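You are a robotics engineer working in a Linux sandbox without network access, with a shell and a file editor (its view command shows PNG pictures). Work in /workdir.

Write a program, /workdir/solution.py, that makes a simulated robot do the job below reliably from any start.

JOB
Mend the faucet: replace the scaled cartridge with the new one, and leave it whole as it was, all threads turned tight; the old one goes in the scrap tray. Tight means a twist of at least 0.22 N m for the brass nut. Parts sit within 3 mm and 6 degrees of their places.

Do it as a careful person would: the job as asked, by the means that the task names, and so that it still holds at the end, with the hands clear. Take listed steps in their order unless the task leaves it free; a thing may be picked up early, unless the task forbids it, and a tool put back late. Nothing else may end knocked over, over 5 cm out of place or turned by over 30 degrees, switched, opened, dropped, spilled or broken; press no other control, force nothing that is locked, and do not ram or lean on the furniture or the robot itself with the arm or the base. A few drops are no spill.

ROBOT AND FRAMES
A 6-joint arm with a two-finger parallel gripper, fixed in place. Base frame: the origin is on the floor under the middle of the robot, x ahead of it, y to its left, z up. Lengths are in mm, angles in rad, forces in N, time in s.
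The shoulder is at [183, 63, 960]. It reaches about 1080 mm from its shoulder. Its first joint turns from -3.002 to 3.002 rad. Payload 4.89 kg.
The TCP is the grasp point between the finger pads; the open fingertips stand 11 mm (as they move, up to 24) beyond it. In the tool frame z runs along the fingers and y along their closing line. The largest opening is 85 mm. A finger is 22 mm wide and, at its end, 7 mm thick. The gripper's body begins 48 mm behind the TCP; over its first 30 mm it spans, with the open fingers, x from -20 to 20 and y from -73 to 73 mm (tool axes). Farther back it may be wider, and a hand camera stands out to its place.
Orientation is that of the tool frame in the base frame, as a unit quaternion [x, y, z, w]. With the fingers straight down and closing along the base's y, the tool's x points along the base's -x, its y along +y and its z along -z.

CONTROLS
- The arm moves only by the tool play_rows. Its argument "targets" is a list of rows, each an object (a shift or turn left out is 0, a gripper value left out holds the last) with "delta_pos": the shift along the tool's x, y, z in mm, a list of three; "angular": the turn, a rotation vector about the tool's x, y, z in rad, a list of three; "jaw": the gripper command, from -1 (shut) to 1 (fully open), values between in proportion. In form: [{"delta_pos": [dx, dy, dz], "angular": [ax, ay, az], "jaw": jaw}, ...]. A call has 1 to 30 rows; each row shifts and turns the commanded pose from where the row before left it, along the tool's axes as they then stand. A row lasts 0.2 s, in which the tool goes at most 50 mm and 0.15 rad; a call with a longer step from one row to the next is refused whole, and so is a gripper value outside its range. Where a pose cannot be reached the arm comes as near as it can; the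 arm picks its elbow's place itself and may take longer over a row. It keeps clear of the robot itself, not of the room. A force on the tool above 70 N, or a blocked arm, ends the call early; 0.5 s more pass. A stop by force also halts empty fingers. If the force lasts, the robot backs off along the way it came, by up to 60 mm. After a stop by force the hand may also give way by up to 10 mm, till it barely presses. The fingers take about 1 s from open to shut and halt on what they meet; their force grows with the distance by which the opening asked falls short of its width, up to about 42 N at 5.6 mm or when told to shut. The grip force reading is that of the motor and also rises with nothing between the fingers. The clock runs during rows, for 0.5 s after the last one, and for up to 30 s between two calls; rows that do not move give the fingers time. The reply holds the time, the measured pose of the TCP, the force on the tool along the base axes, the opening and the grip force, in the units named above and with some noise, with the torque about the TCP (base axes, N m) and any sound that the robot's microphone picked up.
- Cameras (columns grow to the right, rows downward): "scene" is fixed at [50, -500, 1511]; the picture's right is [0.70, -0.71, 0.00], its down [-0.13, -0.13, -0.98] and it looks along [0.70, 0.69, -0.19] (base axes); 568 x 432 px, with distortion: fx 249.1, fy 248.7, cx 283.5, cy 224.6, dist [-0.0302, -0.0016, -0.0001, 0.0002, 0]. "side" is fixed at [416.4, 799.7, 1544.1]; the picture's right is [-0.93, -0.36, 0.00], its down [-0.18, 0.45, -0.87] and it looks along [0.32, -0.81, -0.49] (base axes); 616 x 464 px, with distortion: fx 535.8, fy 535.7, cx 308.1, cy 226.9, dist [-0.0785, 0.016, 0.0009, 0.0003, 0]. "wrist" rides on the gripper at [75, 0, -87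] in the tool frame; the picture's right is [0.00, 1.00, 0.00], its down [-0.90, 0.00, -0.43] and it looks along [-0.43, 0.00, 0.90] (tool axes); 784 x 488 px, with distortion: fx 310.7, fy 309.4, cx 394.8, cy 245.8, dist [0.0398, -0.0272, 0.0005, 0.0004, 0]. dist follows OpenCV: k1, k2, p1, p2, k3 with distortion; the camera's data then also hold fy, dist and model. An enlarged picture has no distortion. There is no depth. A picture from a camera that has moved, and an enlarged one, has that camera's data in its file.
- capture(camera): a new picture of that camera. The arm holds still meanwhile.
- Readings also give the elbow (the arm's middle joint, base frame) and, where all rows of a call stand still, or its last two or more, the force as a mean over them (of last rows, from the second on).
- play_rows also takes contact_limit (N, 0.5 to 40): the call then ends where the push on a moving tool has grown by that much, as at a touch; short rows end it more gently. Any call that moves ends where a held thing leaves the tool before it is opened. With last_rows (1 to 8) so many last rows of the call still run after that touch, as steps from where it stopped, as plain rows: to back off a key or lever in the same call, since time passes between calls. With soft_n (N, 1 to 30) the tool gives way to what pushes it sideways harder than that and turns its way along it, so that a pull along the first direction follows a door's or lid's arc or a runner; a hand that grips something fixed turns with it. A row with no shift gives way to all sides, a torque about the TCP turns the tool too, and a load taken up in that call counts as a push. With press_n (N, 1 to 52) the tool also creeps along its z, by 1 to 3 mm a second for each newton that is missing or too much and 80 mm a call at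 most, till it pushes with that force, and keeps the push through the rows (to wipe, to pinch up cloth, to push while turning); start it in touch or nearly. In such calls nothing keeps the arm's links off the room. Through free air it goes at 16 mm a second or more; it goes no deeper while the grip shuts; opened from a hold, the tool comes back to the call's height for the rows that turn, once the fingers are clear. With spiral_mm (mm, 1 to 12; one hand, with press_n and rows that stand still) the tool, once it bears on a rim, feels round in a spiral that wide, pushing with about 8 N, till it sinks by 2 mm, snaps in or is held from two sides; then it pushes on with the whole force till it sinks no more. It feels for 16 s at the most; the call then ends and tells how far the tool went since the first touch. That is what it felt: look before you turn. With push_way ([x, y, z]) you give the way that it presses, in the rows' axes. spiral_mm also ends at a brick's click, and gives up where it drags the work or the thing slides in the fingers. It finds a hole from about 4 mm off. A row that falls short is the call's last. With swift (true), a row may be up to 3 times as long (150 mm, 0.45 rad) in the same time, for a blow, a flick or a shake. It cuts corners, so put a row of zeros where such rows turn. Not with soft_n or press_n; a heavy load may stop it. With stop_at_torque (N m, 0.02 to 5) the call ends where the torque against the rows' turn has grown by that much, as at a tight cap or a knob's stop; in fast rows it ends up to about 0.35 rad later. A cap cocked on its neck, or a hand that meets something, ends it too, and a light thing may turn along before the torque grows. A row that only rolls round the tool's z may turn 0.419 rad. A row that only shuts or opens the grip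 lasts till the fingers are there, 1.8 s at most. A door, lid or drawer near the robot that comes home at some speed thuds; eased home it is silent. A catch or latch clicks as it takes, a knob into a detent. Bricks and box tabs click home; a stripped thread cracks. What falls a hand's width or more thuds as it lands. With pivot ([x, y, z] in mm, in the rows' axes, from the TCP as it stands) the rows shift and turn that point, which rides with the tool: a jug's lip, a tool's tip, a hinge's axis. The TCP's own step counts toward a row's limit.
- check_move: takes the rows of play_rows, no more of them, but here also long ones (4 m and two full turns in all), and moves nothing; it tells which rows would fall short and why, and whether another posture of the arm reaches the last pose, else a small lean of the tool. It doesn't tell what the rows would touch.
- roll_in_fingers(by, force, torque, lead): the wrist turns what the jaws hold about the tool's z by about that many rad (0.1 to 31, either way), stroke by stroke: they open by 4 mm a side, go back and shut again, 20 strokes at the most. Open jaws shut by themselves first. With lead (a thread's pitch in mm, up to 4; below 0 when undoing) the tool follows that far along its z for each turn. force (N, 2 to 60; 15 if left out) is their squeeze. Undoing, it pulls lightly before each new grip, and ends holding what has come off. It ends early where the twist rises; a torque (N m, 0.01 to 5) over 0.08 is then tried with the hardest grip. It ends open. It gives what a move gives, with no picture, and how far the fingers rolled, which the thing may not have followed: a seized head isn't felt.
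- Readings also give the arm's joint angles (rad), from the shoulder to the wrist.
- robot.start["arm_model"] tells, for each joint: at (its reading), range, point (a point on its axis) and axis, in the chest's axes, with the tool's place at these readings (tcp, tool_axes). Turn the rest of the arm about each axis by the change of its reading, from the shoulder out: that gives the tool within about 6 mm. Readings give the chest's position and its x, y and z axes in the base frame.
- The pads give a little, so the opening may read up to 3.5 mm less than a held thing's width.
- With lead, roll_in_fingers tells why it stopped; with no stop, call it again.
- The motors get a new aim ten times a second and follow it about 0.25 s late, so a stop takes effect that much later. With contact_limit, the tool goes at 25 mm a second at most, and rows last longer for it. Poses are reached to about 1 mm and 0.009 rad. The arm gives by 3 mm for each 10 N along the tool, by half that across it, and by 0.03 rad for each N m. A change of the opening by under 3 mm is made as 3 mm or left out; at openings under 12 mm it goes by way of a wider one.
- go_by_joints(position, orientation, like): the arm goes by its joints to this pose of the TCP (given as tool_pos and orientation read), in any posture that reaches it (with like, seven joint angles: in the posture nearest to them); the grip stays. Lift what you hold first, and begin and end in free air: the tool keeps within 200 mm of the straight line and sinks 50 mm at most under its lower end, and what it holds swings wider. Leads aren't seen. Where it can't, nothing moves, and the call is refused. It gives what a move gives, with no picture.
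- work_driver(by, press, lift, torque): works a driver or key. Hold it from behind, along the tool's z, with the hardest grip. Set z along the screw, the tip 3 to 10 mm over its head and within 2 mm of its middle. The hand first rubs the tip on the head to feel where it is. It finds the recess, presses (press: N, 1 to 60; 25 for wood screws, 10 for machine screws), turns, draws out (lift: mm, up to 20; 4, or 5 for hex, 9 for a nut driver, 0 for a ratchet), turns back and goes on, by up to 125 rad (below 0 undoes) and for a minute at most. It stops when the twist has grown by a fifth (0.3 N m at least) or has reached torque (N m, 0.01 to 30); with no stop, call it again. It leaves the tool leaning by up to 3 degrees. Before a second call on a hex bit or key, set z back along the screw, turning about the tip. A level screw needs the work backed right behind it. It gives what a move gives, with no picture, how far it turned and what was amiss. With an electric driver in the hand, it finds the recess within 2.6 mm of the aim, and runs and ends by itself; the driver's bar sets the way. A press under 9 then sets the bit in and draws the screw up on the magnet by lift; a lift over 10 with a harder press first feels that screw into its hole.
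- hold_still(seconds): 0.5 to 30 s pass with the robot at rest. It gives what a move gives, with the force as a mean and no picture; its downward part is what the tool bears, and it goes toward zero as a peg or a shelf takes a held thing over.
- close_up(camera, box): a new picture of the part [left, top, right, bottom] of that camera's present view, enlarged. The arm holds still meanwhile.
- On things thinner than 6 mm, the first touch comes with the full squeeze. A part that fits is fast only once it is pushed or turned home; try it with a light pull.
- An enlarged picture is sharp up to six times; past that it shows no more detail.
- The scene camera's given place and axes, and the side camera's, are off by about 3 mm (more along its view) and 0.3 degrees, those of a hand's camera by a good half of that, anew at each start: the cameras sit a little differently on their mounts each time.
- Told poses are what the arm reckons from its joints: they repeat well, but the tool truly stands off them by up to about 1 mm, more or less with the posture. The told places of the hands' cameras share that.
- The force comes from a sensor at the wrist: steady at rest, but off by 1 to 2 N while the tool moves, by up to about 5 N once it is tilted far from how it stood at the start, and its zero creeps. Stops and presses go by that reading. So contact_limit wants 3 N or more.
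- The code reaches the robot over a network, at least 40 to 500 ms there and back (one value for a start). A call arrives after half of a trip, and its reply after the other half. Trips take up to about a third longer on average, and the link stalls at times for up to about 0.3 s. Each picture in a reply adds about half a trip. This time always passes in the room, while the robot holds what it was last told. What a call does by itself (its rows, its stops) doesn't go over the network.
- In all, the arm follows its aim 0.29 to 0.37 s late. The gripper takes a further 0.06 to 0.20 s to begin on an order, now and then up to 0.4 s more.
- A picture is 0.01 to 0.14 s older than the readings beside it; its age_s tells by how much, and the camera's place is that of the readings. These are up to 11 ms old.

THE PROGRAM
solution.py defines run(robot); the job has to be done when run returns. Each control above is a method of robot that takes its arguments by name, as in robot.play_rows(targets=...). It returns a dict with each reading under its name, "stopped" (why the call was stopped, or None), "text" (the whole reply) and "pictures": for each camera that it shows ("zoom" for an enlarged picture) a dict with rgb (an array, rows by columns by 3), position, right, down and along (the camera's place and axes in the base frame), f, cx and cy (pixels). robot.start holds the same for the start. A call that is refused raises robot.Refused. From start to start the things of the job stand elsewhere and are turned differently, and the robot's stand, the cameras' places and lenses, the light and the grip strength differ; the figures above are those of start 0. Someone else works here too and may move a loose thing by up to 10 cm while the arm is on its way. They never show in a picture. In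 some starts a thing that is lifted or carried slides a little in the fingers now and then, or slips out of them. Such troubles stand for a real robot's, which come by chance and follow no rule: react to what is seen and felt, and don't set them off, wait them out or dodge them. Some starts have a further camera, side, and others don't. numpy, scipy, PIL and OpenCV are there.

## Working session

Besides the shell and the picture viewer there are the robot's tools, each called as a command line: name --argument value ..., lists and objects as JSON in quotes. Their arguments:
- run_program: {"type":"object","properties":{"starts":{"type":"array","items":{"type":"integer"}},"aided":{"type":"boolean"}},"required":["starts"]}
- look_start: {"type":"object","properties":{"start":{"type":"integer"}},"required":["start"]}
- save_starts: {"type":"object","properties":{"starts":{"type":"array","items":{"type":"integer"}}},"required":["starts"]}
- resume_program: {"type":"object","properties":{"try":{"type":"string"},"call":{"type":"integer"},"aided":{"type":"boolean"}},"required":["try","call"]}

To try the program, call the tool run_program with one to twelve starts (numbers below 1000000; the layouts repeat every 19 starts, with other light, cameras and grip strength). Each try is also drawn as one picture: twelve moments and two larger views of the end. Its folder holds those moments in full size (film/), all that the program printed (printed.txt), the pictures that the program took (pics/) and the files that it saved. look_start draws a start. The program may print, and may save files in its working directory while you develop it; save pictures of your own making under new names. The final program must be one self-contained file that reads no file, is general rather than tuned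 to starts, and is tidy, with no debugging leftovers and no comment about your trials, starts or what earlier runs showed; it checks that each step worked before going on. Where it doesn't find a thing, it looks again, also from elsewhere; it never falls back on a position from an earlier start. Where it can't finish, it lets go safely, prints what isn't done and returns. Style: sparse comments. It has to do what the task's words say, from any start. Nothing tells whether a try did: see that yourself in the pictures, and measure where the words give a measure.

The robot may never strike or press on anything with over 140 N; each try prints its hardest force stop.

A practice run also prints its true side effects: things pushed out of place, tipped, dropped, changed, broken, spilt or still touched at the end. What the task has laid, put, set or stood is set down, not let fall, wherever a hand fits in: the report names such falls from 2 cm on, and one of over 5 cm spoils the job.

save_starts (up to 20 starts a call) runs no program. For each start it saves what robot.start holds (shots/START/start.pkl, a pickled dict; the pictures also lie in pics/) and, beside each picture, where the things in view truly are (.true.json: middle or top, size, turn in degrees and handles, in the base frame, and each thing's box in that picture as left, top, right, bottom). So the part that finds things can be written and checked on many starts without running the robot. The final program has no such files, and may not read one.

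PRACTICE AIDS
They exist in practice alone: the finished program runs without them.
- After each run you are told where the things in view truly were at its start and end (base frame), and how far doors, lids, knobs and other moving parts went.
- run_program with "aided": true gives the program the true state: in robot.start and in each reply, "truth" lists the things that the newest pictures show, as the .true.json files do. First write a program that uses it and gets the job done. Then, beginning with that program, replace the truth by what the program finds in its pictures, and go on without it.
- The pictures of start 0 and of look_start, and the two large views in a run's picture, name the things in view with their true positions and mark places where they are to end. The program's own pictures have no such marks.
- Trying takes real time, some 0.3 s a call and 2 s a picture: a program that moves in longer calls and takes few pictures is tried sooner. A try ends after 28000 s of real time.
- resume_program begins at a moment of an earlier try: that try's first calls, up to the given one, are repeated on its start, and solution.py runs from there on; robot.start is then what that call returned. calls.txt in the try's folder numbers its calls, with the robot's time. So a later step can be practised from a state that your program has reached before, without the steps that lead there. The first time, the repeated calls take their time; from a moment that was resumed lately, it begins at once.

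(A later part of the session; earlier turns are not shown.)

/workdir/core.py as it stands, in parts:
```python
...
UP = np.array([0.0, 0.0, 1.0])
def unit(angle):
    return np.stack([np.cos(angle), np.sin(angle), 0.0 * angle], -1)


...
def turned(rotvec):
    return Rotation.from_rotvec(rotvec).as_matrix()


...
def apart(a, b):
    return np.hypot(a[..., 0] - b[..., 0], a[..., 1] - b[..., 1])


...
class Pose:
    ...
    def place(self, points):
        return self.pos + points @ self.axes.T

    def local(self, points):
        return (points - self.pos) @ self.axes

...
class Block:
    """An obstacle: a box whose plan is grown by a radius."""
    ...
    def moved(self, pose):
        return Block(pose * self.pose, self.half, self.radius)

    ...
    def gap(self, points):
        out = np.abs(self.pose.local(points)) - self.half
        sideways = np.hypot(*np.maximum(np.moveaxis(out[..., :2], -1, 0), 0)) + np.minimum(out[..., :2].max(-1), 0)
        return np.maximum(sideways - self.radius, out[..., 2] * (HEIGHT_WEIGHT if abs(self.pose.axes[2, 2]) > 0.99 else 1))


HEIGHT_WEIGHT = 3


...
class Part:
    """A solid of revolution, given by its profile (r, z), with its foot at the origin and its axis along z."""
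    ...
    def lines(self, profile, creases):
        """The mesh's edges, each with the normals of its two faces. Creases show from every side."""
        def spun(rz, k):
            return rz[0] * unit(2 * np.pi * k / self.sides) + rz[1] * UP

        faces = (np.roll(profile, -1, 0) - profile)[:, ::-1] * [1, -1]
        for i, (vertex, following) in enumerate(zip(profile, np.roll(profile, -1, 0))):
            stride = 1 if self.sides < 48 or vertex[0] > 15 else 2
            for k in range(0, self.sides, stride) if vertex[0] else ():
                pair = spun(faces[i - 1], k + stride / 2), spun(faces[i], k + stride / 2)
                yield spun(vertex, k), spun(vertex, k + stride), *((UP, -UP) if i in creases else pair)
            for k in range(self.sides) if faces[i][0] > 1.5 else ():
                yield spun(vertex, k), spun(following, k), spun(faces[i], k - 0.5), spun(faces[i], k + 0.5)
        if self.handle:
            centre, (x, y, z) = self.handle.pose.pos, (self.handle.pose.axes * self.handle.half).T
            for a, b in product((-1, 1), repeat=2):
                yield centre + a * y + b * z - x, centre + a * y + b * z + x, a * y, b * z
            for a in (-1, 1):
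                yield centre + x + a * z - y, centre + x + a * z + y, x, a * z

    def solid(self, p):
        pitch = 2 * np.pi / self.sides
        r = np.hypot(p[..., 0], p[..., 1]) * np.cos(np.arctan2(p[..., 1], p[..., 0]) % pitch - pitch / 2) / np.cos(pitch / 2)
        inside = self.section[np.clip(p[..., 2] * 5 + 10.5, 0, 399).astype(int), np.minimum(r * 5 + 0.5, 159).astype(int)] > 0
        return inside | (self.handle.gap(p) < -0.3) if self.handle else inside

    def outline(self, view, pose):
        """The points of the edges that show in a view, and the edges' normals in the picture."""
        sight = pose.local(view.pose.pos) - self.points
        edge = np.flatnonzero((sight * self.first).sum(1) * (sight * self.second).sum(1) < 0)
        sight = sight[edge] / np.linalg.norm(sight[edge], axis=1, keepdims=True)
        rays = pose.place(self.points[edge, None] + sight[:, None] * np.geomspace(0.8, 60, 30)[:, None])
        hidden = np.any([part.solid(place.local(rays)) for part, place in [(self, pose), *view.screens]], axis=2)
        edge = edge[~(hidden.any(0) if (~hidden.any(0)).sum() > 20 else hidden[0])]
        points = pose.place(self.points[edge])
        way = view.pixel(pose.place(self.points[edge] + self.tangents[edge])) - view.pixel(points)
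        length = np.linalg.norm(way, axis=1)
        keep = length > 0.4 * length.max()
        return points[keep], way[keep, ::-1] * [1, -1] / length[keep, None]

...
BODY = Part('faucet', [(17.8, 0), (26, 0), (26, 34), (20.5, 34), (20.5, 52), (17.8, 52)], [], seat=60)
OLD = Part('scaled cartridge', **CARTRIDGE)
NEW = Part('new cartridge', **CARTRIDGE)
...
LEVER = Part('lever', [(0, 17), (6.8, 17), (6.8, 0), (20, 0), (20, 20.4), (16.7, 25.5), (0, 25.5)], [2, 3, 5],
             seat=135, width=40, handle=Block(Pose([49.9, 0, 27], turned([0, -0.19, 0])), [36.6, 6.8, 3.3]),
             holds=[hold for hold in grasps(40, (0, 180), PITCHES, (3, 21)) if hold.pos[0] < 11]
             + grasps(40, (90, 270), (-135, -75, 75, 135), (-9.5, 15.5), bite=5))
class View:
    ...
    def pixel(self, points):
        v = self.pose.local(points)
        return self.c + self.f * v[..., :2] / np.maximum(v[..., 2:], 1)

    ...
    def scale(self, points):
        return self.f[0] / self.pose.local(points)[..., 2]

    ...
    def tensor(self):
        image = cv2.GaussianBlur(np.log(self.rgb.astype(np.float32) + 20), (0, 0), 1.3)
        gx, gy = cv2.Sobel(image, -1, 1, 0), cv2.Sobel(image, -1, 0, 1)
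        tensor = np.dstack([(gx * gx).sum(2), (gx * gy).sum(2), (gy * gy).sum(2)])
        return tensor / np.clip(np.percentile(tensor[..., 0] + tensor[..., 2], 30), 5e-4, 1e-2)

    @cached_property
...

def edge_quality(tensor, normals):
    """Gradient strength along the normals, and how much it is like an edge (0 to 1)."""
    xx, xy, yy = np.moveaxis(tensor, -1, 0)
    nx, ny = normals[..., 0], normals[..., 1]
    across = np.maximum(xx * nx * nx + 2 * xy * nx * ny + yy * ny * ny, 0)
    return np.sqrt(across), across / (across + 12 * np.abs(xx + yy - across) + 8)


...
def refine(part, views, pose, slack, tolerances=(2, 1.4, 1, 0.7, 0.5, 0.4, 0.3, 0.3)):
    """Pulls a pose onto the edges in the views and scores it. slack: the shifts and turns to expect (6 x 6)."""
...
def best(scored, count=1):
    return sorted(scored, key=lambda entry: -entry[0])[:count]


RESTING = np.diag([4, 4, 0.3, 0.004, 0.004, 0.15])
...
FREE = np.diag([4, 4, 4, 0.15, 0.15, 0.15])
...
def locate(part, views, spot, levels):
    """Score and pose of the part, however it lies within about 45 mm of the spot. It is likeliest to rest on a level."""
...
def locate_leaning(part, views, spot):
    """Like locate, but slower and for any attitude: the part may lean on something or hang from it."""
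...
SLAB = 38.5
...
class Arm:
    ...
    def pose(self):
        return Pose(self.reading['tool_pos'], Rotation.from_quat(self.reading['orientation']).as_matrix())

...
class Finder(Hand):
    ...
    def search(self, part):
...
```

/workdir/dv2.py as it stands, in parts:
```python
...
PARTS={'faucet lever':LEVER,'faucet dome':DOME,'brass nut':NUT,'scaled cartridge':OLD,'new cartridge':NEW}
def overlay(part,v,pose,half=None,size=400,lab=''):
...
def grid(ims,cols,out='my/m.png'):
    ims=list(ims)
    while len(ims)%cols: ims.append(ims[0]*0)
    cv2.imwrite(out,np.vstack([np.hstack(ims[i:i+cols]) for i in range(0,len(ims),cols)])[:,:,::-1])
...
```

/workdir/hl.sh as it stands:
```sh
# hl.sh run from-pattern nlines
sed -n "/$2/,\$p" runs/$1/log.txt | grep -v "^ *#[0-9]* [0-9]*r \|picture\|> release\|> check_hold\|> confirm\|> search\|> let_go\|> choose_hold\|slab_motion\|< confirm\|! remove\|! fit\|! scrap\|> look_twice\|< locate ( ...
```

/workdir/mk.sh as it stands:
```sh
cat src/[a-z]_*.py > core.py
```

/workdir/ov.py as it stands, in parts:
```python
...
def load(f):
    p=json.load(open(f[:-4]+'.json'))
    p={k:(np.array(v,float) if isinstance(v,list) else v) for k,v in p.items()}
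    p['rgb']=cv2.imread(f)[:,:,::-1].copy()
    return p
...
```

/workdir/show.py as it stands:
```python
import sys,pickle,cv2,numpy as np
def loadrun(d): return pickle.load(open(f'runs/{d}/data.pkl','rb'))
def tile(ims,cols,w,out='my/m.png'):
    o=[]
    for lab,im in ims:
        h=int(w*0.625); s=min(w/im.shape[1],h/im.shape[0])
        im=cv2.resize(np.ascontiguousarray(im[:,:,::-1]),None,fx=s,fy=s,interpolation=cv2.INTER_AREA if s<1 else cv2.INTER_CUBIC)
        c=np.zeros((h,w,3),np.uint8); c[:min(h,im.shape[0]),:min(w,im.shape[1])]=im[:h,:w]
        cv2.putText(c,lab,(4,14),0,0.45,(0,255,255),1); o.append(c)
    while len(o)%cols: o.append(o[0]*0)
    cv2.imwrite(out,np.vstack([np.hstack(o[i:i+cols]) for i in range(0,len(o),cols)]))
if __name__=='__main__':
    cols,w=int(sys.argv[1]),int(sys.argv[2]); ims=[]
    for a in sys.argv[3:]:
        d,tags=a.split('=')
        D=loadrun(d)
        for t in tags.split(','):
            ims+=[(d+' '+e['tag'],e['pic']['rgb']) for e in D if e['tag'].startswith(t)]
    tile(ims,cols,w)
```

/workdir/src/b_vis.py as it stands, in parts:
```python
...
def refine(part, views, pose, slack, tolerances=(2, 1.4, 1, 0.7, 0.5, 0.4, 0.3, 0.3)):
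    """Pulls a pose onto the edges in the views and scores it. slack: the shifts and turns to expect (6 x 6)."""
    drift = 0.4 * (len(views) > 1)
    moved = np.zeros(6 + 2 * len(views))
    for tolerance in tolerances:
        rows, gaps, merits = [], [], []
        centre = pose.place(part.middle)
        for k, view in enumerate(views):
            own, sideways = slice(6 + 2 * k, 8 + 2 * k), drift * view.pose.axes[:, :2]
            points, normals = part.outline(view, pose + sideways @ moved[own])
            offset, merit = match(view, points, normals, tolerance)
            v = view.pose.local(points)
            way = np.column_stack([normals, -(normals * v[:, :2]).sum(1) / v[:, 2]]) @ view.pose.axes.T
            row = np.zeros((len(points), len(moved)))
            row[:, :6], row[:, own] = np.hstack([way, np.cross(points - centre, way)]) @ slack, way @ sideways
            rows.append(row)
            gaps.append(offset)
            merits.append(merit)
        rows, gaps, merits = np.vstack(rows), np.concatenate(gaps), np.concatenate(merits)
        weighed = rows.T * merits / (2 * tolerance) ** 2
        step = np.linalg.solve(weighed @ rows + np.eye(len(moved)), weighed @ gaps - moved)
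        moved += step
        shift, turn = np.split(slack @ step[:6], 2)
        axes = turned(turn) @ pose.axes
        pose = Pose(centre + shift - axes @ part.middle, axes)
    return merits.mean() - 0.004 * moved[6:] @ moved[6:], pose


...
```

```bash
cd /workdir && ls runs/025_start13; tail -3 runs/025_start13/printed.txt; tail -2 runs/025_start13/calls.txt; free -m | head -2; cat /sys/fs/cgroup/memory.max 2>/dev/null; sh hl.sh 025_start15 "> scrap" 30 | tail -12; echo;  sh hl.sh 025_start18 "> remove brass" 40; echo; sh hl.sh 025_start16 "no longer where" 16
```

```text
calls.txt
film
film.png
log.txt
pics
printed.txt
solution.py
Trying again: the lever did not come away in the fingers
Trying again: the dome did not come away in the fingers
Trying again: the brass nut is not on its seat
135 216.4 s play_rows
136 216.5 s close_up
               total        used        free      shared  buff/cache   available
Mem:            3984         341        3424          13         444        3643
< choose_rest <[440.9 717.2 885.5] tilt 0 yaw 150.0> 0.1s
TRUE scaled cartridge [660.0, 492.0, 1103.0] yaw -45.0 tilt 0 [1066.0, 1140.0]
INJECT put_down 9 10
TRUE scaled cartridge [421.0, 649.0, 902.0] yaw -13.0 tilt 90 [883.0, 920.0]
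! put_down Setback('the scaled cartridge slipped out of the fingers')
> scrap scaled cartridge
> find_tray
< judge (0.36, <[421.2 652. 902.9] tilt 90 yaw 167.6>) 0.0s
< changed_spots ([822.8 416.3 893.5], [714.8 575.3 893.5], [423.8 665.3 897.5], [696.8 545.3 932. ]) 0.1s
< changed_spots ([825.8 422.3 893.5], [420.8 659.3 897.5], [747.8 527.3 893.5], [720.8 515.3 932. ]) 0.1s
< judge (0.65, <[428.4 684.8 902.8] tilt 90 yaw -12.6>) 0.0s
! pick Impasse('the fingers cannot get at the scaled cartridge')

> remove brass nut
> inspect brass nut
fit (0.69, <[660.9 490.4 976.6] tilt 0 yaw 135.9>) 
< choose_hold <[ 0. 0. 25.5] tilt 180 yaw 75.0> 0.1s
> work_loose brass nut
> unscrew
TRUE brass nut [661.0, 492.0, 1027.0] yaw -135.0 tilt 0 [1015.0, 1039.0]
> put_down [(185, 3)]
< choose_rest <[829.6 250.8 880.3] tilt 0 yaw 120.0> 0.2s
TRUE brass nut [662.0, 491.0, 1061.0] yaw -135.0 tilt 0 [1049.0, 1073.0]
INJECT put_down 14 21
TRUE brass nut [776.0, 327.0, 924.0] yaw 112.0 tilt 0 [912.0, 935.0]
! put_down Setback('the brass nut slipped out of the fingers')
> remove brass nut
< judge (0.66, <[775.5 325.6 912.7] tilt 0 yaw 22.0>) 0.0s
> scrap scaled cartridge
> find_tray
> inspect scaled cartridge
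fit (0.51, <[661.4 490.6 957.9] tilt 0 yaw 135.8>) 
< choose_hold <[ 0. 0. 62.1] tilt 180 yaw 60.0> 0.1s
> work_loose scaled cartridge
TRUE scaled cartridge [661.0, 492.0, 1036.0] yaw -45.0 tilt 0 [999.0, 1073.0]
> put_down [(77, 3)]
< choose_rest <[442.3 717.4 884.3] tilt 0 yaw 150.0> 0.1s
TRUE scaled cartridge [661.0, 492.0, 1103.0] yaw -45.0 tilt 0 [1065.0, 1140.0]
INJECT put_down 4 10
TRUE scaled cartridge [813.0, 468.0, 917.0] yaw -69.0 tilt 0 [880.0, 954.0]
! put_down Setback('the scaled cartridge slipped out of the fingers')
> scrap scaled cartridge
> find_tray
< judge (0.19, <[481.3 722.5 901.6] tilt 90 yaw 45.5>) 0.0s
< changed_spots ([790.6 343.8 892.3], [712.6 568.8 892.3], [697.6 544.8 930.8], [754.6 316.8 892.3]) 0.1s
< changed_spots ([799.6 334.8 892.3], [748.6 526.8 892.3], [724.6 517.8 930.8], [757.6 352.8 892.3]) 0.1s
< judge (0, <[681.5 544.5 897.5] tilt 90 yaw -136.3>) 0.0s
< judge (0.14, <[716.2 749.3 897.6] tilt 90 yaw 68.0>) 0.0s
< judge (0, <[677.2 506.4 936.1] tilt 90 yaw -53.1>) 0.0s
< judge (0.16, <[630.1 561.1 936.1] tilt 90 yaw 49.1>) 0.0s
< judge (0.19, <[664.5 545. 936.1] tilt 90 yaw 44.1>) 0.0s
< judge (0.14, <[806.5 540.7 897.6] tilt 90 yaw -131.8>) 0.0s
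< judge (0.12, <[725.7 675. 897.6] tilt 90 yaw 39.7>) 0.0s

! pick Setback('the brass nut is no longer where it was')
> fit brass nut
< judge (0.68, <[666.1 468.3 903.1] tilt 180 yaw 15.7>) 0.0s
< choose_hold <[-9.5 2.6 -4. ] tilt 45 yaw 165.0> 4.9s
fit (0.33, <[664.4 466.8 903.1] tilt 180 yaw 15.8>) 
TRUE faucet dome [605.0, 415.0, 896.0] yaw -56.0 tilt 0 [880.0, 912.0]
TRUE brass nut [633.0, 449.0, 931.0] yaw 45.0 tilt 180 [919.0, 942.0]
> put_down [(269, 3)]
< choose_rest <[731.8 349. 903.4] tilt 90 yaw -135.0> 0.7s
TRUE brass nut [632.0, 449.0, 1002.0] yaw 45.0 tilt 180 [990.0, 1014.0]
! put_down Refused('row 1 steps farther than a row can; nothing moved')
> put_down [(269, 3)]
< choose_rest <[731.8 349. 903.4] tilt 90 yaw -135.0> 0.7s
! put_down Refused('row 1 steps farther than a row can; nothing moved')
! let_go Refused('row 1 steps farther than a row can; nothing moved')
> put_down [(269, 3)]
```

```bash
cd /workdir && cat > t19.py <<'E'
from dv2 import *
ims=[]
D=loadrun('025_start9'); ks=[k for k,e in enumerate(D) if 'look_twice:lever' in e['tag']][:2]
ims+=[('9 %d'%k,D[k]['pic']['rgb']) for k in ks]
for d in ('025_start15','025_start18'):
    D=loadrun(d); ims+=[(d+' %d'%k,D[k]['pic']['rgb']) for k in [k for k,e in enumerate(D) if 'look_twice:scaled' in e['tag']][-2:]]
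tile(ims,2,520)
E
python3 t19.py
```

```text
(no output)
```

View /workdir/my/m.png

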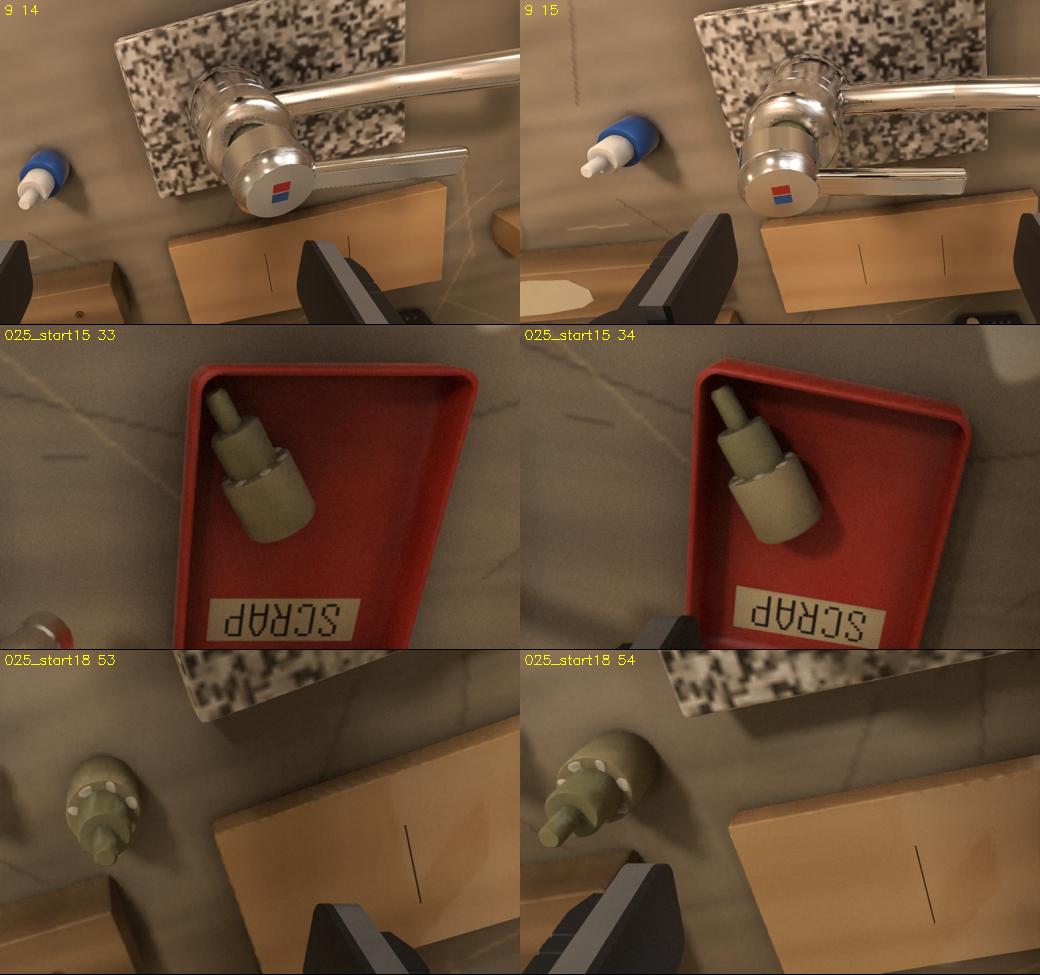

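```bash
cd /workdir && sh hl.sh 025_start18 "> scrap" 100 | tail -5; cat > t20.py <<'E'
from dv2 import *
D=loadrun('025_start9')
F=Pose(*D[14]['faucet'])
V=[View(D[k]['pic'],D[k]['mount']) for k in (14,15)]
for v in V: v.screens=[(BODY,F+60*UP),(OLD,F+78*UP)]
t=time.time(); s,p=locate_leaning(LEVER,V,F.pos+135*UP); print(s,p.pos,np.degrees(p.tilt),time.time()-t)
ims=[overlay(LEVER,v,p,half=200) for v in V]
s,p=best(refine(LEVER,V,(F+[0,0,139])*Pose([x,0,0],turned([a,b,0])),FREE) for x in (-6,-3,0) for a in (-0.3,-0.15,0,0.15,0.3) for b in (-0.3,-0.15,0,0.15))[0]; print(s,p.pos,np.degrees(p.tilt))
grid(ims+[overlay(LEVER,v,p,half=200) for v in V],4)
E
python3 t20.py
```

```text
< locate_leaning (0.24, <[751.5 690.4 931.8] tilt 133 yaw 41.9>) 18.1s
< judge (0.24, <[751.5 690.4 931.8] tilt 133 yaw 41.9>) 0.0s
< locate_leaning (0.51, <[658.3 487.7 992.1] tilt 149 yaw -127.8>) 18.4s
< judge (0.51, <[658.3 487.7 992.1] tilt 149 yaw -127.8>) 0.0s
! pick Impasse('the fingers cannot get at the scaled cartridge')
0.5710892305437751 [ 679.32  583.82 1043.65] 124.28526746369748 24.955646991729736
0.46142576130162744 [ 661.63  561.62 1023.58] 21.062279835550683
```

View /workdir/my/m.png

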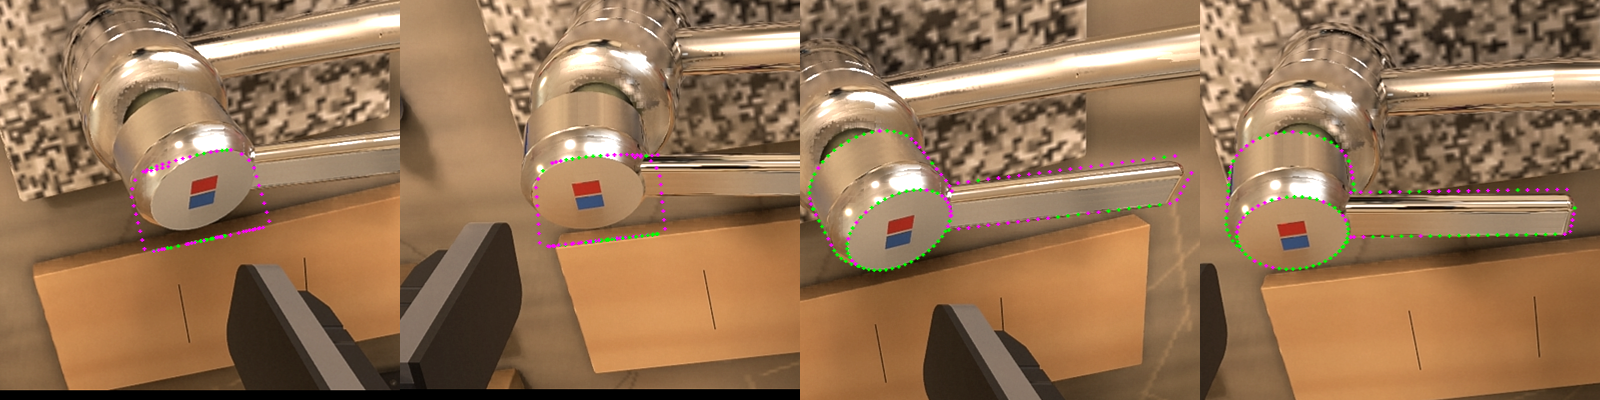

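```bash
cd /workdir && cat > t21.py <<'E'
from dv2 import *
ims=[]
def quality(T):
    xx,xy,yy=np.moveaxis(T,-1,0); a=xx+yy
    return a/(a+8)
for d,k in (('025_start9',14),('025_start18',53),('024_start8',52),('025_start14',None)):
    D=loadrun(d)
    if k is None: k=[k for k,e in enumerate(D) if 'look_twice:brass' in e['tag']][2]
    v=View(D[k]['pic'],D[k]['mount']); T=v.tensor
    px=v.scale(Pose(*D[k]['faucet']).pos+38*UP); print(px)
    w=int(9*px)|1
    xx,xy,yy=np.moveaxis(cv2.blur(T/(1+(T[...,0]+T[...,2])[...,None]/60),(w,w)),-1,0)
    sp=cv2.erode((xx+yy)/2-np.hypot((xx-yy)/2,xy),np.ones((w+4,w+4)))
    g=lambda m:np.dstack([np.uint8(np.clip(m,0,1)*255)]*3)
    ims+=[('',v.rgb),('',g(sp/15)),('',g(quality(T*(sp<4)[...,None])))]
tile(ims,3,400)
E
python3 t21.py
```

```text
2.0038094179249524
4.129468656778537
2.5911780497309724
2.2805998440473045
```

View /workdir/my/m.png

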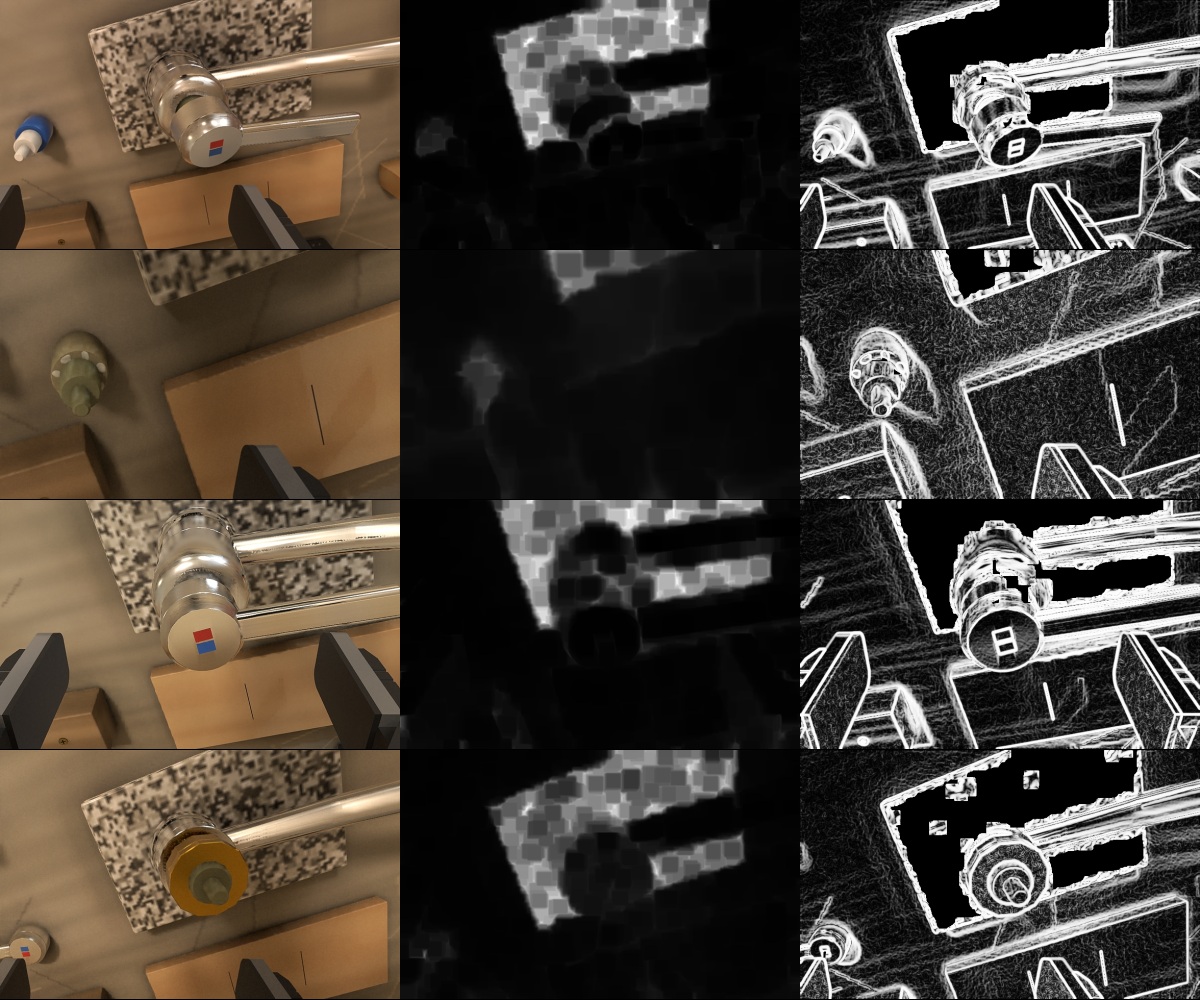

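```bash
cd /workdir && cat > t22.py <<'E'
from dv2 import *
D=loadrun('024_start8')
ims=[]
for k in (40,45,50,37):
    print(D[k]['tag']); ims.append((str(k),D[k]['pic']['rgb']))
D=loadrun('025_start9'); ims[-1]=('z',D[14]['pic']['rgb'][180:330,440:730])
tile(ims,2,640)
E
python3 t22.py
```

```text
fit:lever/pick:lever/confirm:lever
fit:lever/pick:lever/confirm:lever
fit:lever/pick:lever/confirm:lever
fit:dome/pick:dome/confirm:dome
```

View /workdir/my/m.png

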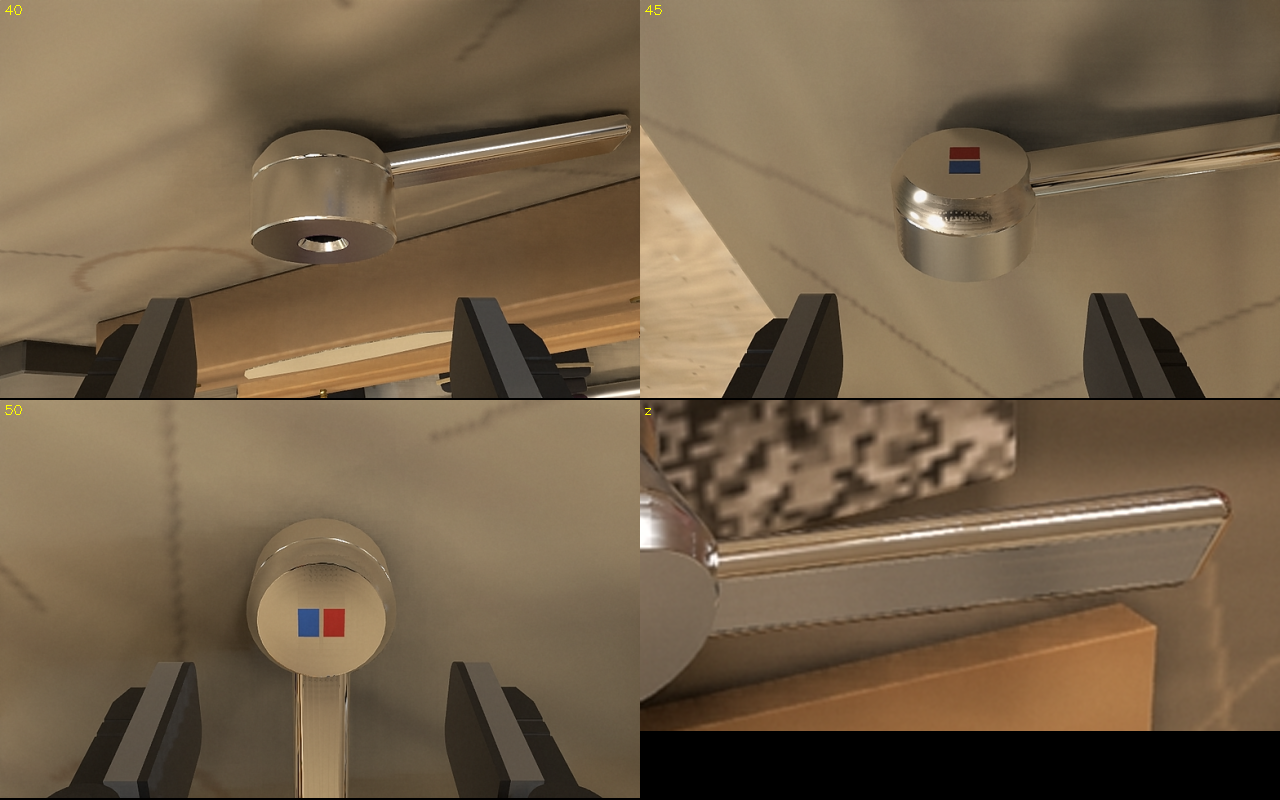

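```bash
cd /workdir && python3 - <<'E'
def sub(f,a,b):
    s=open(f).read(); assert s.count(a)==1,(f,a,s.count(a)); open(f,'w').write(s.replace(a,b))
def between(f,a,b,new):
    s=open(f).read(); i=s.index(a); j=s.index(b,i) if b else len(s); open(f,'w').write(s[:i]+new+s[j:])
f='src/a_geo.py'
between(f,"        if self.handle:\n            centre, (x, y, z)","    def solid",'''        if self.handle:
            (x, y, z), frame = self.handle.half - ROUNDING, self.handle.pose
            for a, b, angle in product((-1, 1), (-1, 1), np.radians([0, 30, 60, 90])):
                before, out, after = unit(np.clip(angle + np.radians([-15, 0, 15]), 0, np.pi / 2))[:, :2] * [a, b]
                long = np.array([[0, 1, 0], [0, 0, 1]]), [-x, a * y, b * z], [x, a * y, b * z]
                end = np.array([[1, 0, 0], [0, 0, 1]]), [x, -y, b * z], [x, y, b * z]
                for plane, *corners in (long, end)[:1 + (a > 0)]:
                    yield *frame.place(corners + ROUNDING * out @ plane), *[before, after] @ plane @ frame.axes.T

''')
sub(f,"(self.handle.gap(p) < -0.3)","(self.handle.gap(p) < -1)")
sub(f,"HEIGHT_WEIGHT = 3\n","HEIGHT_WEIGHT, ROUNDING = 3, 2.2\n")
sub(f,"""        keep = length > 0.4 * length.max()
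""","""        keep = np.flatnonzero(length > 0.4 * length.max())
        crowded = np.triu(apart(pixels[keep], pixels[keep, None]) < 0.6 * length.max(), 1)
        keep = keep[~crowded.any(0)]
""")
sub(f,"""        way = view.pixel(pose.place(self.points[edge] + self.tangents[edge])) - view.pixel(points)
""","""        pixels = view.pixel(points)
        way = view.pixel(pose.place(self.points[edge] + self.tangents[edge])) - pixels
""")
f='src/b_vis.py'
sub(f,"""        return tensor / np.clip(np.percentile(tensor[..., 0] + tensor[..., 2], 30), 5e-4, 1e-2)
""","""        tensor /= np.clip(np.percentile(tensor[..., 0] + tensor[..., 2], 30), 5e-4, 1e-2)
        energy = tensor[..., :1] + tensor[..., 2:]
        # Edges amid the slab's speckles count for little.
        amid = speckle(tensor / (1 + energy / 30), int(self.f[0] / 22) | 1) > 2.5
        return tensor + 0.2 * energy * amid[..., None] * np.float32([1, 0, 1])
""")
sub(f,"def edge_quality(","""def speckle(tensor, window):
    \"\"\"How much the surroundings of each pixel vary in every direction.\"\"\"
    xx, xy, yy = np.moveaxis(cv2.blur(tensor, (window, window)), -1, 0)
    return cv2.erode((xx + yy) / 2 - np.hypot((xx - yy) / 2, xy), np.ones((window + 6, window + 6)))


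def edge_quality(""")
E
sh mk.sh; cat > t23.py <<'E'
from dv2 import *
import core
# lever model tuning on confirm / inspect views
import re
S=[]
for d in sorted(glob.glob('runs/02[45]_*')):
    try: D=loadrun(d[5:])
    except: continue
    L=open(d+'/log.txt').read()
    for k,e in enumerate(D):
        if e['tag'].endswith(('confirm:lever','inspect:lever')) and 'faucet lever' in e['truth']:
            t=e['truth']['faucet lever']; m=re.search(r'picture %d\n(?:.*\n){0,3}? *fit \((\S+), <\[(.*?)\] tilt (\S+) yaw (\S+)>'%k,L)
            if m and float(m[1])>0.42 and t['tilt']==0:
                S.append((e['pic'],e['mount'],np.array(m[2].split(),float),np.radians(float(m[4]))))
print(len(S)); pickle.dump(S[::2],open('/tmp/lev.pkl','wb'))
E
python3 t23.py; cat > t24.py <<'E'
from dv2 import *
import core
S=pickle.load(open('/tmp/lev.pkl','rb')); V=[(View(p,m),Pose(x,turned(y*UP))) for p,m,x,y in S]
def ev(hy=6.8,hz=3.3,r=2.2,groove=None,cz=27,hx=36.6,pitch=-0.19):
    core.ROUNDING=r
    prof=[(0,17),(6.8,17),(6.8,0),(20,0)]+[(20,groove)]*bool(groove)+[(20,20.4),(16.7,25.5),(0,25.5)]
    P=Part('l',prof,[2,3,4,6] if groove else [2,3,5],handle=Block(Pose([13.3+hx,0,cz],turned([0,pitch,0])),[hx,hy,hz]))
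    return np.mean([refine(P,[v],p,RESTING,(1,.7,.5,.4,.3,.3))[0] for v,p in V])
cur=dict(hy=6.8,hz=3.3,r=2.2,cz=27,hx=36.6,pitch=-0.19)
print('r0',ev(r=0.01),'base',ev())
for _ in range(2):
  for k,st in (('hy',.25),('hz',.25),('r',.4),('cz',.3),('hx',.3),('pitch',.01)):
    sc=[(ev(**{**cur,k:cur[k]+i*st}),cur[k]+i*st) for i in (-2,-1,0,1,2)]; cur[k]=max(sc)[1]
  print(cur,max(sc)[0])
for g in (15.5,16,16.5,17,17.5,18,18.5,19): print(g,round(ev(**cur,groove=g),3),end='; ')
E
python3 t24.py
```

```text
58
r0 0.5793390998275618 base 0.5892440678855637
{'hy': 6.55, 'hz': 3.3, 'r': 3.0, 'cz': 26.4, 'hx': 36.300000000000004, 'pitch': -0.19} 0.6122860542013628
{'hy': 6.55, 'hz': 3.05, 'r': 3.8, 'cz': 25.799999999999997, 'hx': 36.00000000000001, 'pitch': -0.19} 0.6265275961810969
15.5 0.598; 16 0.593; 16.5 0.584; 17 0.589; 17.5 0.595; 18 0.593; 18.5 0.585; 19 0.577; 
```

```bash
cd /workdir && cat > t25.py <<'E'
from dv2 import *
D=loadrun('025_start9'); F=Pose(*D[14]['faucet'])
V=[View(D[k]['pic'],D[k]['mount']) for k in (14,15)]
for v in V: v.screens=[(BODY,F+60*UP),(OLD,F+78*UP)]
t=time.time(); s,p=locate_leaning(LEVER,V,F.pos+135*UP); print(s,p.pos,np.degrees(p.tilt),time.time()-t)
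ims=[overlay(LEVER,v,p,size=500) for v in V]
D=loadrun('024_start8'); V=[View(D[k]['pic'],D[k]['mount']) for k in (43,44)]
s,p=locate(LEVER,V,np.array([224.7,-620,880.2]),{880.2}); print(s)
ims+=[overlay(LEVER,v,p,size=500) for v in V]
grid([im[80:420] for im in ims],2)
E
python3 t25.py
```

```text
0.5816125372197276 [ 661.63  561.42 1023.85] 21.369010290973563 24.732426404953003
0.6385502814213578
```

View /workdir/my/m.png

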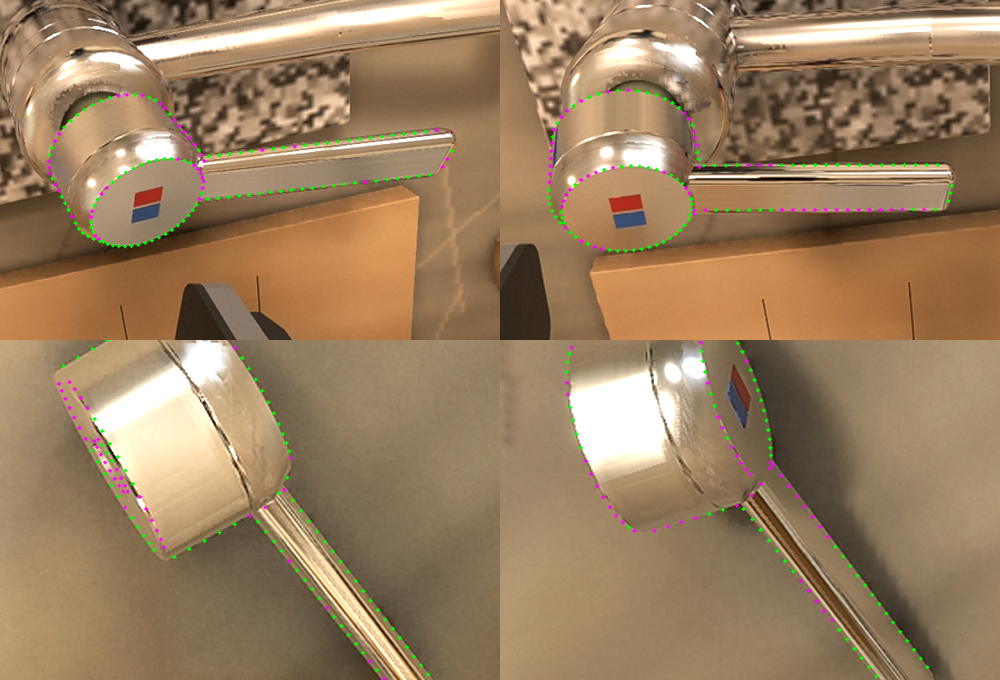

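```bash
cd /workdir && python3 - <<'E'
def sub(f,a,b):
    s=open(f).read(); assert s.count(a)==1,(f,a,s.count(a)); open(f,'w').write(s.replace(a,b))
def between(f,a,b,new):
    s=open(f).read(); i=s.index(a); j=s.index(b,i) if b else len(s); open(f,'w').write(s[:i]+new+s[j:])
f='src/b_vis.py'
sub(f,"        rows, gaps, merits = [], [], []\n","        found = []\n")
between(f,"            rows.append(row)","        weighed =","""            found.append((row, offset, merit, normals))
        rows, gaps, merits, normals = (np.concatenate(column) for column in zip(*found))
""")
sub(f,"    return merits.mean() - 0.004 * moved[6:] @ moved[6:], pose","""    weakest = np.linalg.eigvals(np.linalg.solve(normals.T @ normals + np.eye(2), normals.T * merits @ normals)).real.min()
    pose.parts = merits.mean(), weakest, 0.004 * moved[6:] @ moved[6:], len(merits)
    return (merits.mean() + weakest) / 2 - 0.004 * moved[6:] @ moved[6:], pose""")
E
sh mk.sh; cat > ds.py <<'E'
from dv2 import *
import re,sys,os
os.environ['OMP_NUM_THREADS']='1'
def centre(part,p): return p.place(np.array([33.3,0,18.5]) if part.handle else part.middle)
def pairs(pat):
    for d in sorted(glob.glob(pat)):
        try: D=loadrun(d[5:])
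        except: continue
        L=open(d+'/log.txt').read()
        for m in re.finditer(r'> look_twice ([a-z ]+) \[(.*?)\] (\S+)\n(?:.*\n)*?.*picture (\d+)\n',L):
            k=int(m[4])
            if k+1<len(D): yield d[5:],k,m[1],np.array(m[2].split(),float),D[k],D[k+1]
if __name__=='__main__':
    cv2.setNumThreads(1); out=[]; rng=np.random.default_rng(0)
    for i,(d,k,name,spot,a,b) in enumerate(pairs('runs/02[5]_*')):
        if i%2!=int(sys.argv[1]): continue
        F=Pose(*a['faucet']); V=[View(e['pic'],e['mount']) for e in (a,b)]
        T={**a['truth'],**b['truth']}
        for n,part in PARTS.items():
            there=n in T and np.abs(np.array(T[n]['centre'])-spot)[:2].max()<50
            if part is NEW and not there or part.name!=name and not there and (apart(spot,F.pos)>130 or rng.random()<0.5): continue
            for v in V: v.screens=[(BODY,F+60*UP)]+[(OLD,F+78*UP)]*(part not in(OLD,NEW))
            s,p=locate(part,V,spot,{spot[2],F.pos[2],*[F.pos[2]+SLAB]*int(apart(spot,F.pos)<180)})
            err=np.linalg.norm(centre(part,p)-T[n]['centre']) if n in T else 999
            out.append(dict(d=d,k=k,n=n,s=s,parts=p.parts,err=err,there=there,pos=F.local(p.place(part.middle)),tilt=np.degrees(p.tilt),ttilt=T[n]['tilt'] if n in T else None,tpos=F.local(np.array(T[n]['centre'])) if n in T else None))
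    pickle.dump(out,open(f'/tmp/ds{sys.argv[1]}.pkl','wb'))
E
export OMP_NUM_THREADS=1 OPENBLAS_NUM_THREADS=1; time (python3 ds.py 0 & python3 ds.py 1; wait); cat > ds2.py <<'E'
import pickle,numpy as np
np.set_printoptions(suppress=True,precision=2)
R=sum((pickle.load(open(f'/tmp/ds{i}.pkl','rb')) for i in (0,1)),[])
ok=[r for r in R if r['err']<5]; bad=[r for r in R if r['err']>=5]
print(len(ok),len(bad))
f=lambda r:print(r['d'][4:],r['k'],r['n'][-9:],'%.2f'%r['s'],np.array(r['parts'][:3]),r['pos'].round(),int(r['tilt']),'true',r['ttilt'],r['tpos'].round() if r['tpos'] is not None else '')
print('lowest true'); [f(r) for r in sorted(ok,key=lambda r:r['s'])[:12]]
print('highest false'); [f(r) for r in sorted(bad,key=lambda r:-r['s'])[:16]]
print('missed'); [f(r) for r in bad if r['there'] and np.abs(r['tpos'][:2]).max()>5][:20]
E
python3 ds2.py
```

```text
48 266
lowest true
start14 48 brass nut 0.18 [0.19 0.17 0.  ] [ -3.   1. 106.] 179 true 0 [ -0.   1. 106.]
start4 14 cet lever 0.19 [0.26 0.13 0.  ] [  3.  -2. 155.] 90 true 21 [ 38.  -0. 150.]
start14 48 ucet dome 0.36 [0.38 0.36 0.01] [  1.   1. 111.] 0 true 0 [  1.   1. 109.]
start14 67 cartridge 0.36 [0.37 0.36 0.  ] [  0.   0. 134.] 1 true 1 [  1.   1. 134.]
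start9 14 cet lever 0.37 [0.43 0.31 0.  ] [  1.  -4. 155.] 15 true 21 [ 36.  -8. 156.]
start14 57 cartridge 0.38 [0.39 0.36 0.  ] [ -1.   0. 114.] 1 true 1 [ -0.   0. 114.]
start15 21 cartridge 0.38 [0.39 0.36 0.  ] [  0.   0. 114.] 0 true 0 [  1.  -0. 113.]
start14 46 cartridge 0.38 [0.39 0.37 0.  ] [ -0.   0. 113.] 0 true 0 [ -0.   1. 114.]
start14 46 ucet dome 0.38 [0.4  0.36 0.  ] [  0.   1. 110.] 0 true 0 [  1.   1. 109.]
start14 54 cartridge 0.40 [0.42 0.38 0.  ] [ -0.  -0. 114.] 0 true 0 [ -0.   0. 114.]
start18 18 cet lever 0.42 [0.5  0.35 0.  ] [-90.  64.  20.] 89 true 90 [-55.  65.  15.]
start16 109 ucet dome 0.44 [0.46 0.41 0.  ] [-170.   70.   16.] 0 true 0 [-168.   70.   16.]
highest false
start9 111 cartridge 0.76 [0.79 0.73 0.  ] [-163.  -24.   37.] 0 true 0 [  1.   0. 115.]
start17 11 cartridge 0.74 [0.75 0.73 0.  ] [-122.  -54.   37.] 0 true None 
start9 91 cartridge 0.70 [0.75 0.67 0.  ] [-163.  -24.   37.] 0 true 0 [  1.   0. 115.]
start4 66 cartridge 0.70 [0.72 0.68 0.  ] [ -1.   0. 139.] 1 true 0 [316.  34.  41.]
start16 90 cartridge 0.62 [0.64 0.61 0.01] [ -0.   1. 115.] 0 true 0 [316.  32.  41.]
start16 86 cartridge 0.62 [0.64 0.6  0.  ] [ -0.   0. 115.] 0 true 0 [316.  32.  41.]
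start14 54 cet lever 0.40 [0.51 0.29 0.  ] [ 3.  3. 80.] 174 true 0 [-221.  -43.   17.]
start14 57 cet lever 0.37 [0.47 0.27 0.  ] [ 3.  3. 81.] 174 true 0 [-221.  -43.   17.]
start15 29 cartridge 0.35 [0.37 0.33 0.  ] [303.  23.  21.] 90 true 90 [281.  57.  20.]
start9 44 brass nut 0.32 [0.42 0.23 0.  ] [ -2.  55. 119.] 89 true None 
start4 63 cet lever 0.29 [0.5  0.08 0.  ] [-2. -3. 59.] 89 true 0 [-377.   96.   18.]
start16 16 cet lever 0.29 [0.51 0.08 0.01] [-1. -3. 51.] 0 true 26 [ 39.  -3. 149.]
start14 65 cet lever 0.29 [0.45 0.13 0.  ] [-4. -2. 58.] 89 true 0 [-221.  -43.   17.]
start14 67 cet lever 0.27 [0.35 0.19 0.  ] [-7.  1. 51.] 0 true 0 [-221.  -43.   17.]
start9 44 ucet dome 0.27 [0.35 0.2  0.  ] [  5.  50. 123.] 89 true 0 [  1.   0. 110.]
start17 28 cet lever 0.27 [0.28 0.26 0.  ] [ 0.  0. 93.] 173 true 0 [-197.   40.   17.]
missed
start14 16 cet lever 0.24 [0.41 0.07 0.  ] [25. -5. 58.] 90 true 26 [ 37.  -0. 148.]
start16 16 cet lever 0.29 [0.51 0.08 0.01] [-1. -3. 51.] 0 true 26 [ 39.  -3. 149.]
start4 16 cet lever 0.24 [0.3  0.18 0.  ] [ -3. -10.  58.] 90 true 21 [ 38.  -0. 150.]
start9 41 cet lever 0.22 [0.38 0.05 0.  ] [13. -5. 53.] 173 true 22 [ 35.  -9. 156.]
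start9 49 cet lever 0.21 [0.31 0.11 0.  ] [ 4.  8. 98.] 89 true 22 [ 35.  -9. 156.]
start9 79 cet lever 0.22 [0.3  0.14 0.  ] [  8. -11.  59.] 90 true 22 [ 35.  -9. 156.]
start9 87 cet lever 0.15 [0.22 0.08 0.  ] [46. -2. 58.] 89 true 22 [ 35.  -9. 156.]
start14 14 cet lever 0.21 [0.27 0.15 0.  ] [  6.  -6. 148.] 0 true 26 [ 37.  -0. 148.]
start14 40 cet lever 0.23 [0.27 0.2  0.  ] [  4.  -3. 154.] 0 true 26 [ 37.  -0. 148.]
start16 14 cet lever 0.18 [0.25 0.12 0.  ] [  4. -13. 155.] 89 true 26 [ 39.  -3. 149.]
start16 36 cet lever 0.20 [0.22 0.19 0.  ] [  4.  -3. 155.] 0 true 26 [ 39.  -3. 149.]
start18 24 ucet dome 0.14 [0.14 0.13 0.  ] [-193.   25.   16.] 0 true 0 [-188.   38.   16.]
start9 16 cet lever 0.23 [0.37 0.12 0.01] [14. -5. 58.] 90 true 21 [ 36.  -8. 156.]
start9 44 cet lever 0.22 [0.35 0.09 0.  ] [13. -5. 53.] 173 true 22 [ 35.  -9. 156.]
start9 51 cet lever 0.19 [0.29 0.09 0.  ] [ 8.  1. 53.] 173 true 22 [ 35.  -9. 156.]
real	5m50.395s
user	11m15.399s
sys	0m1.285s
```

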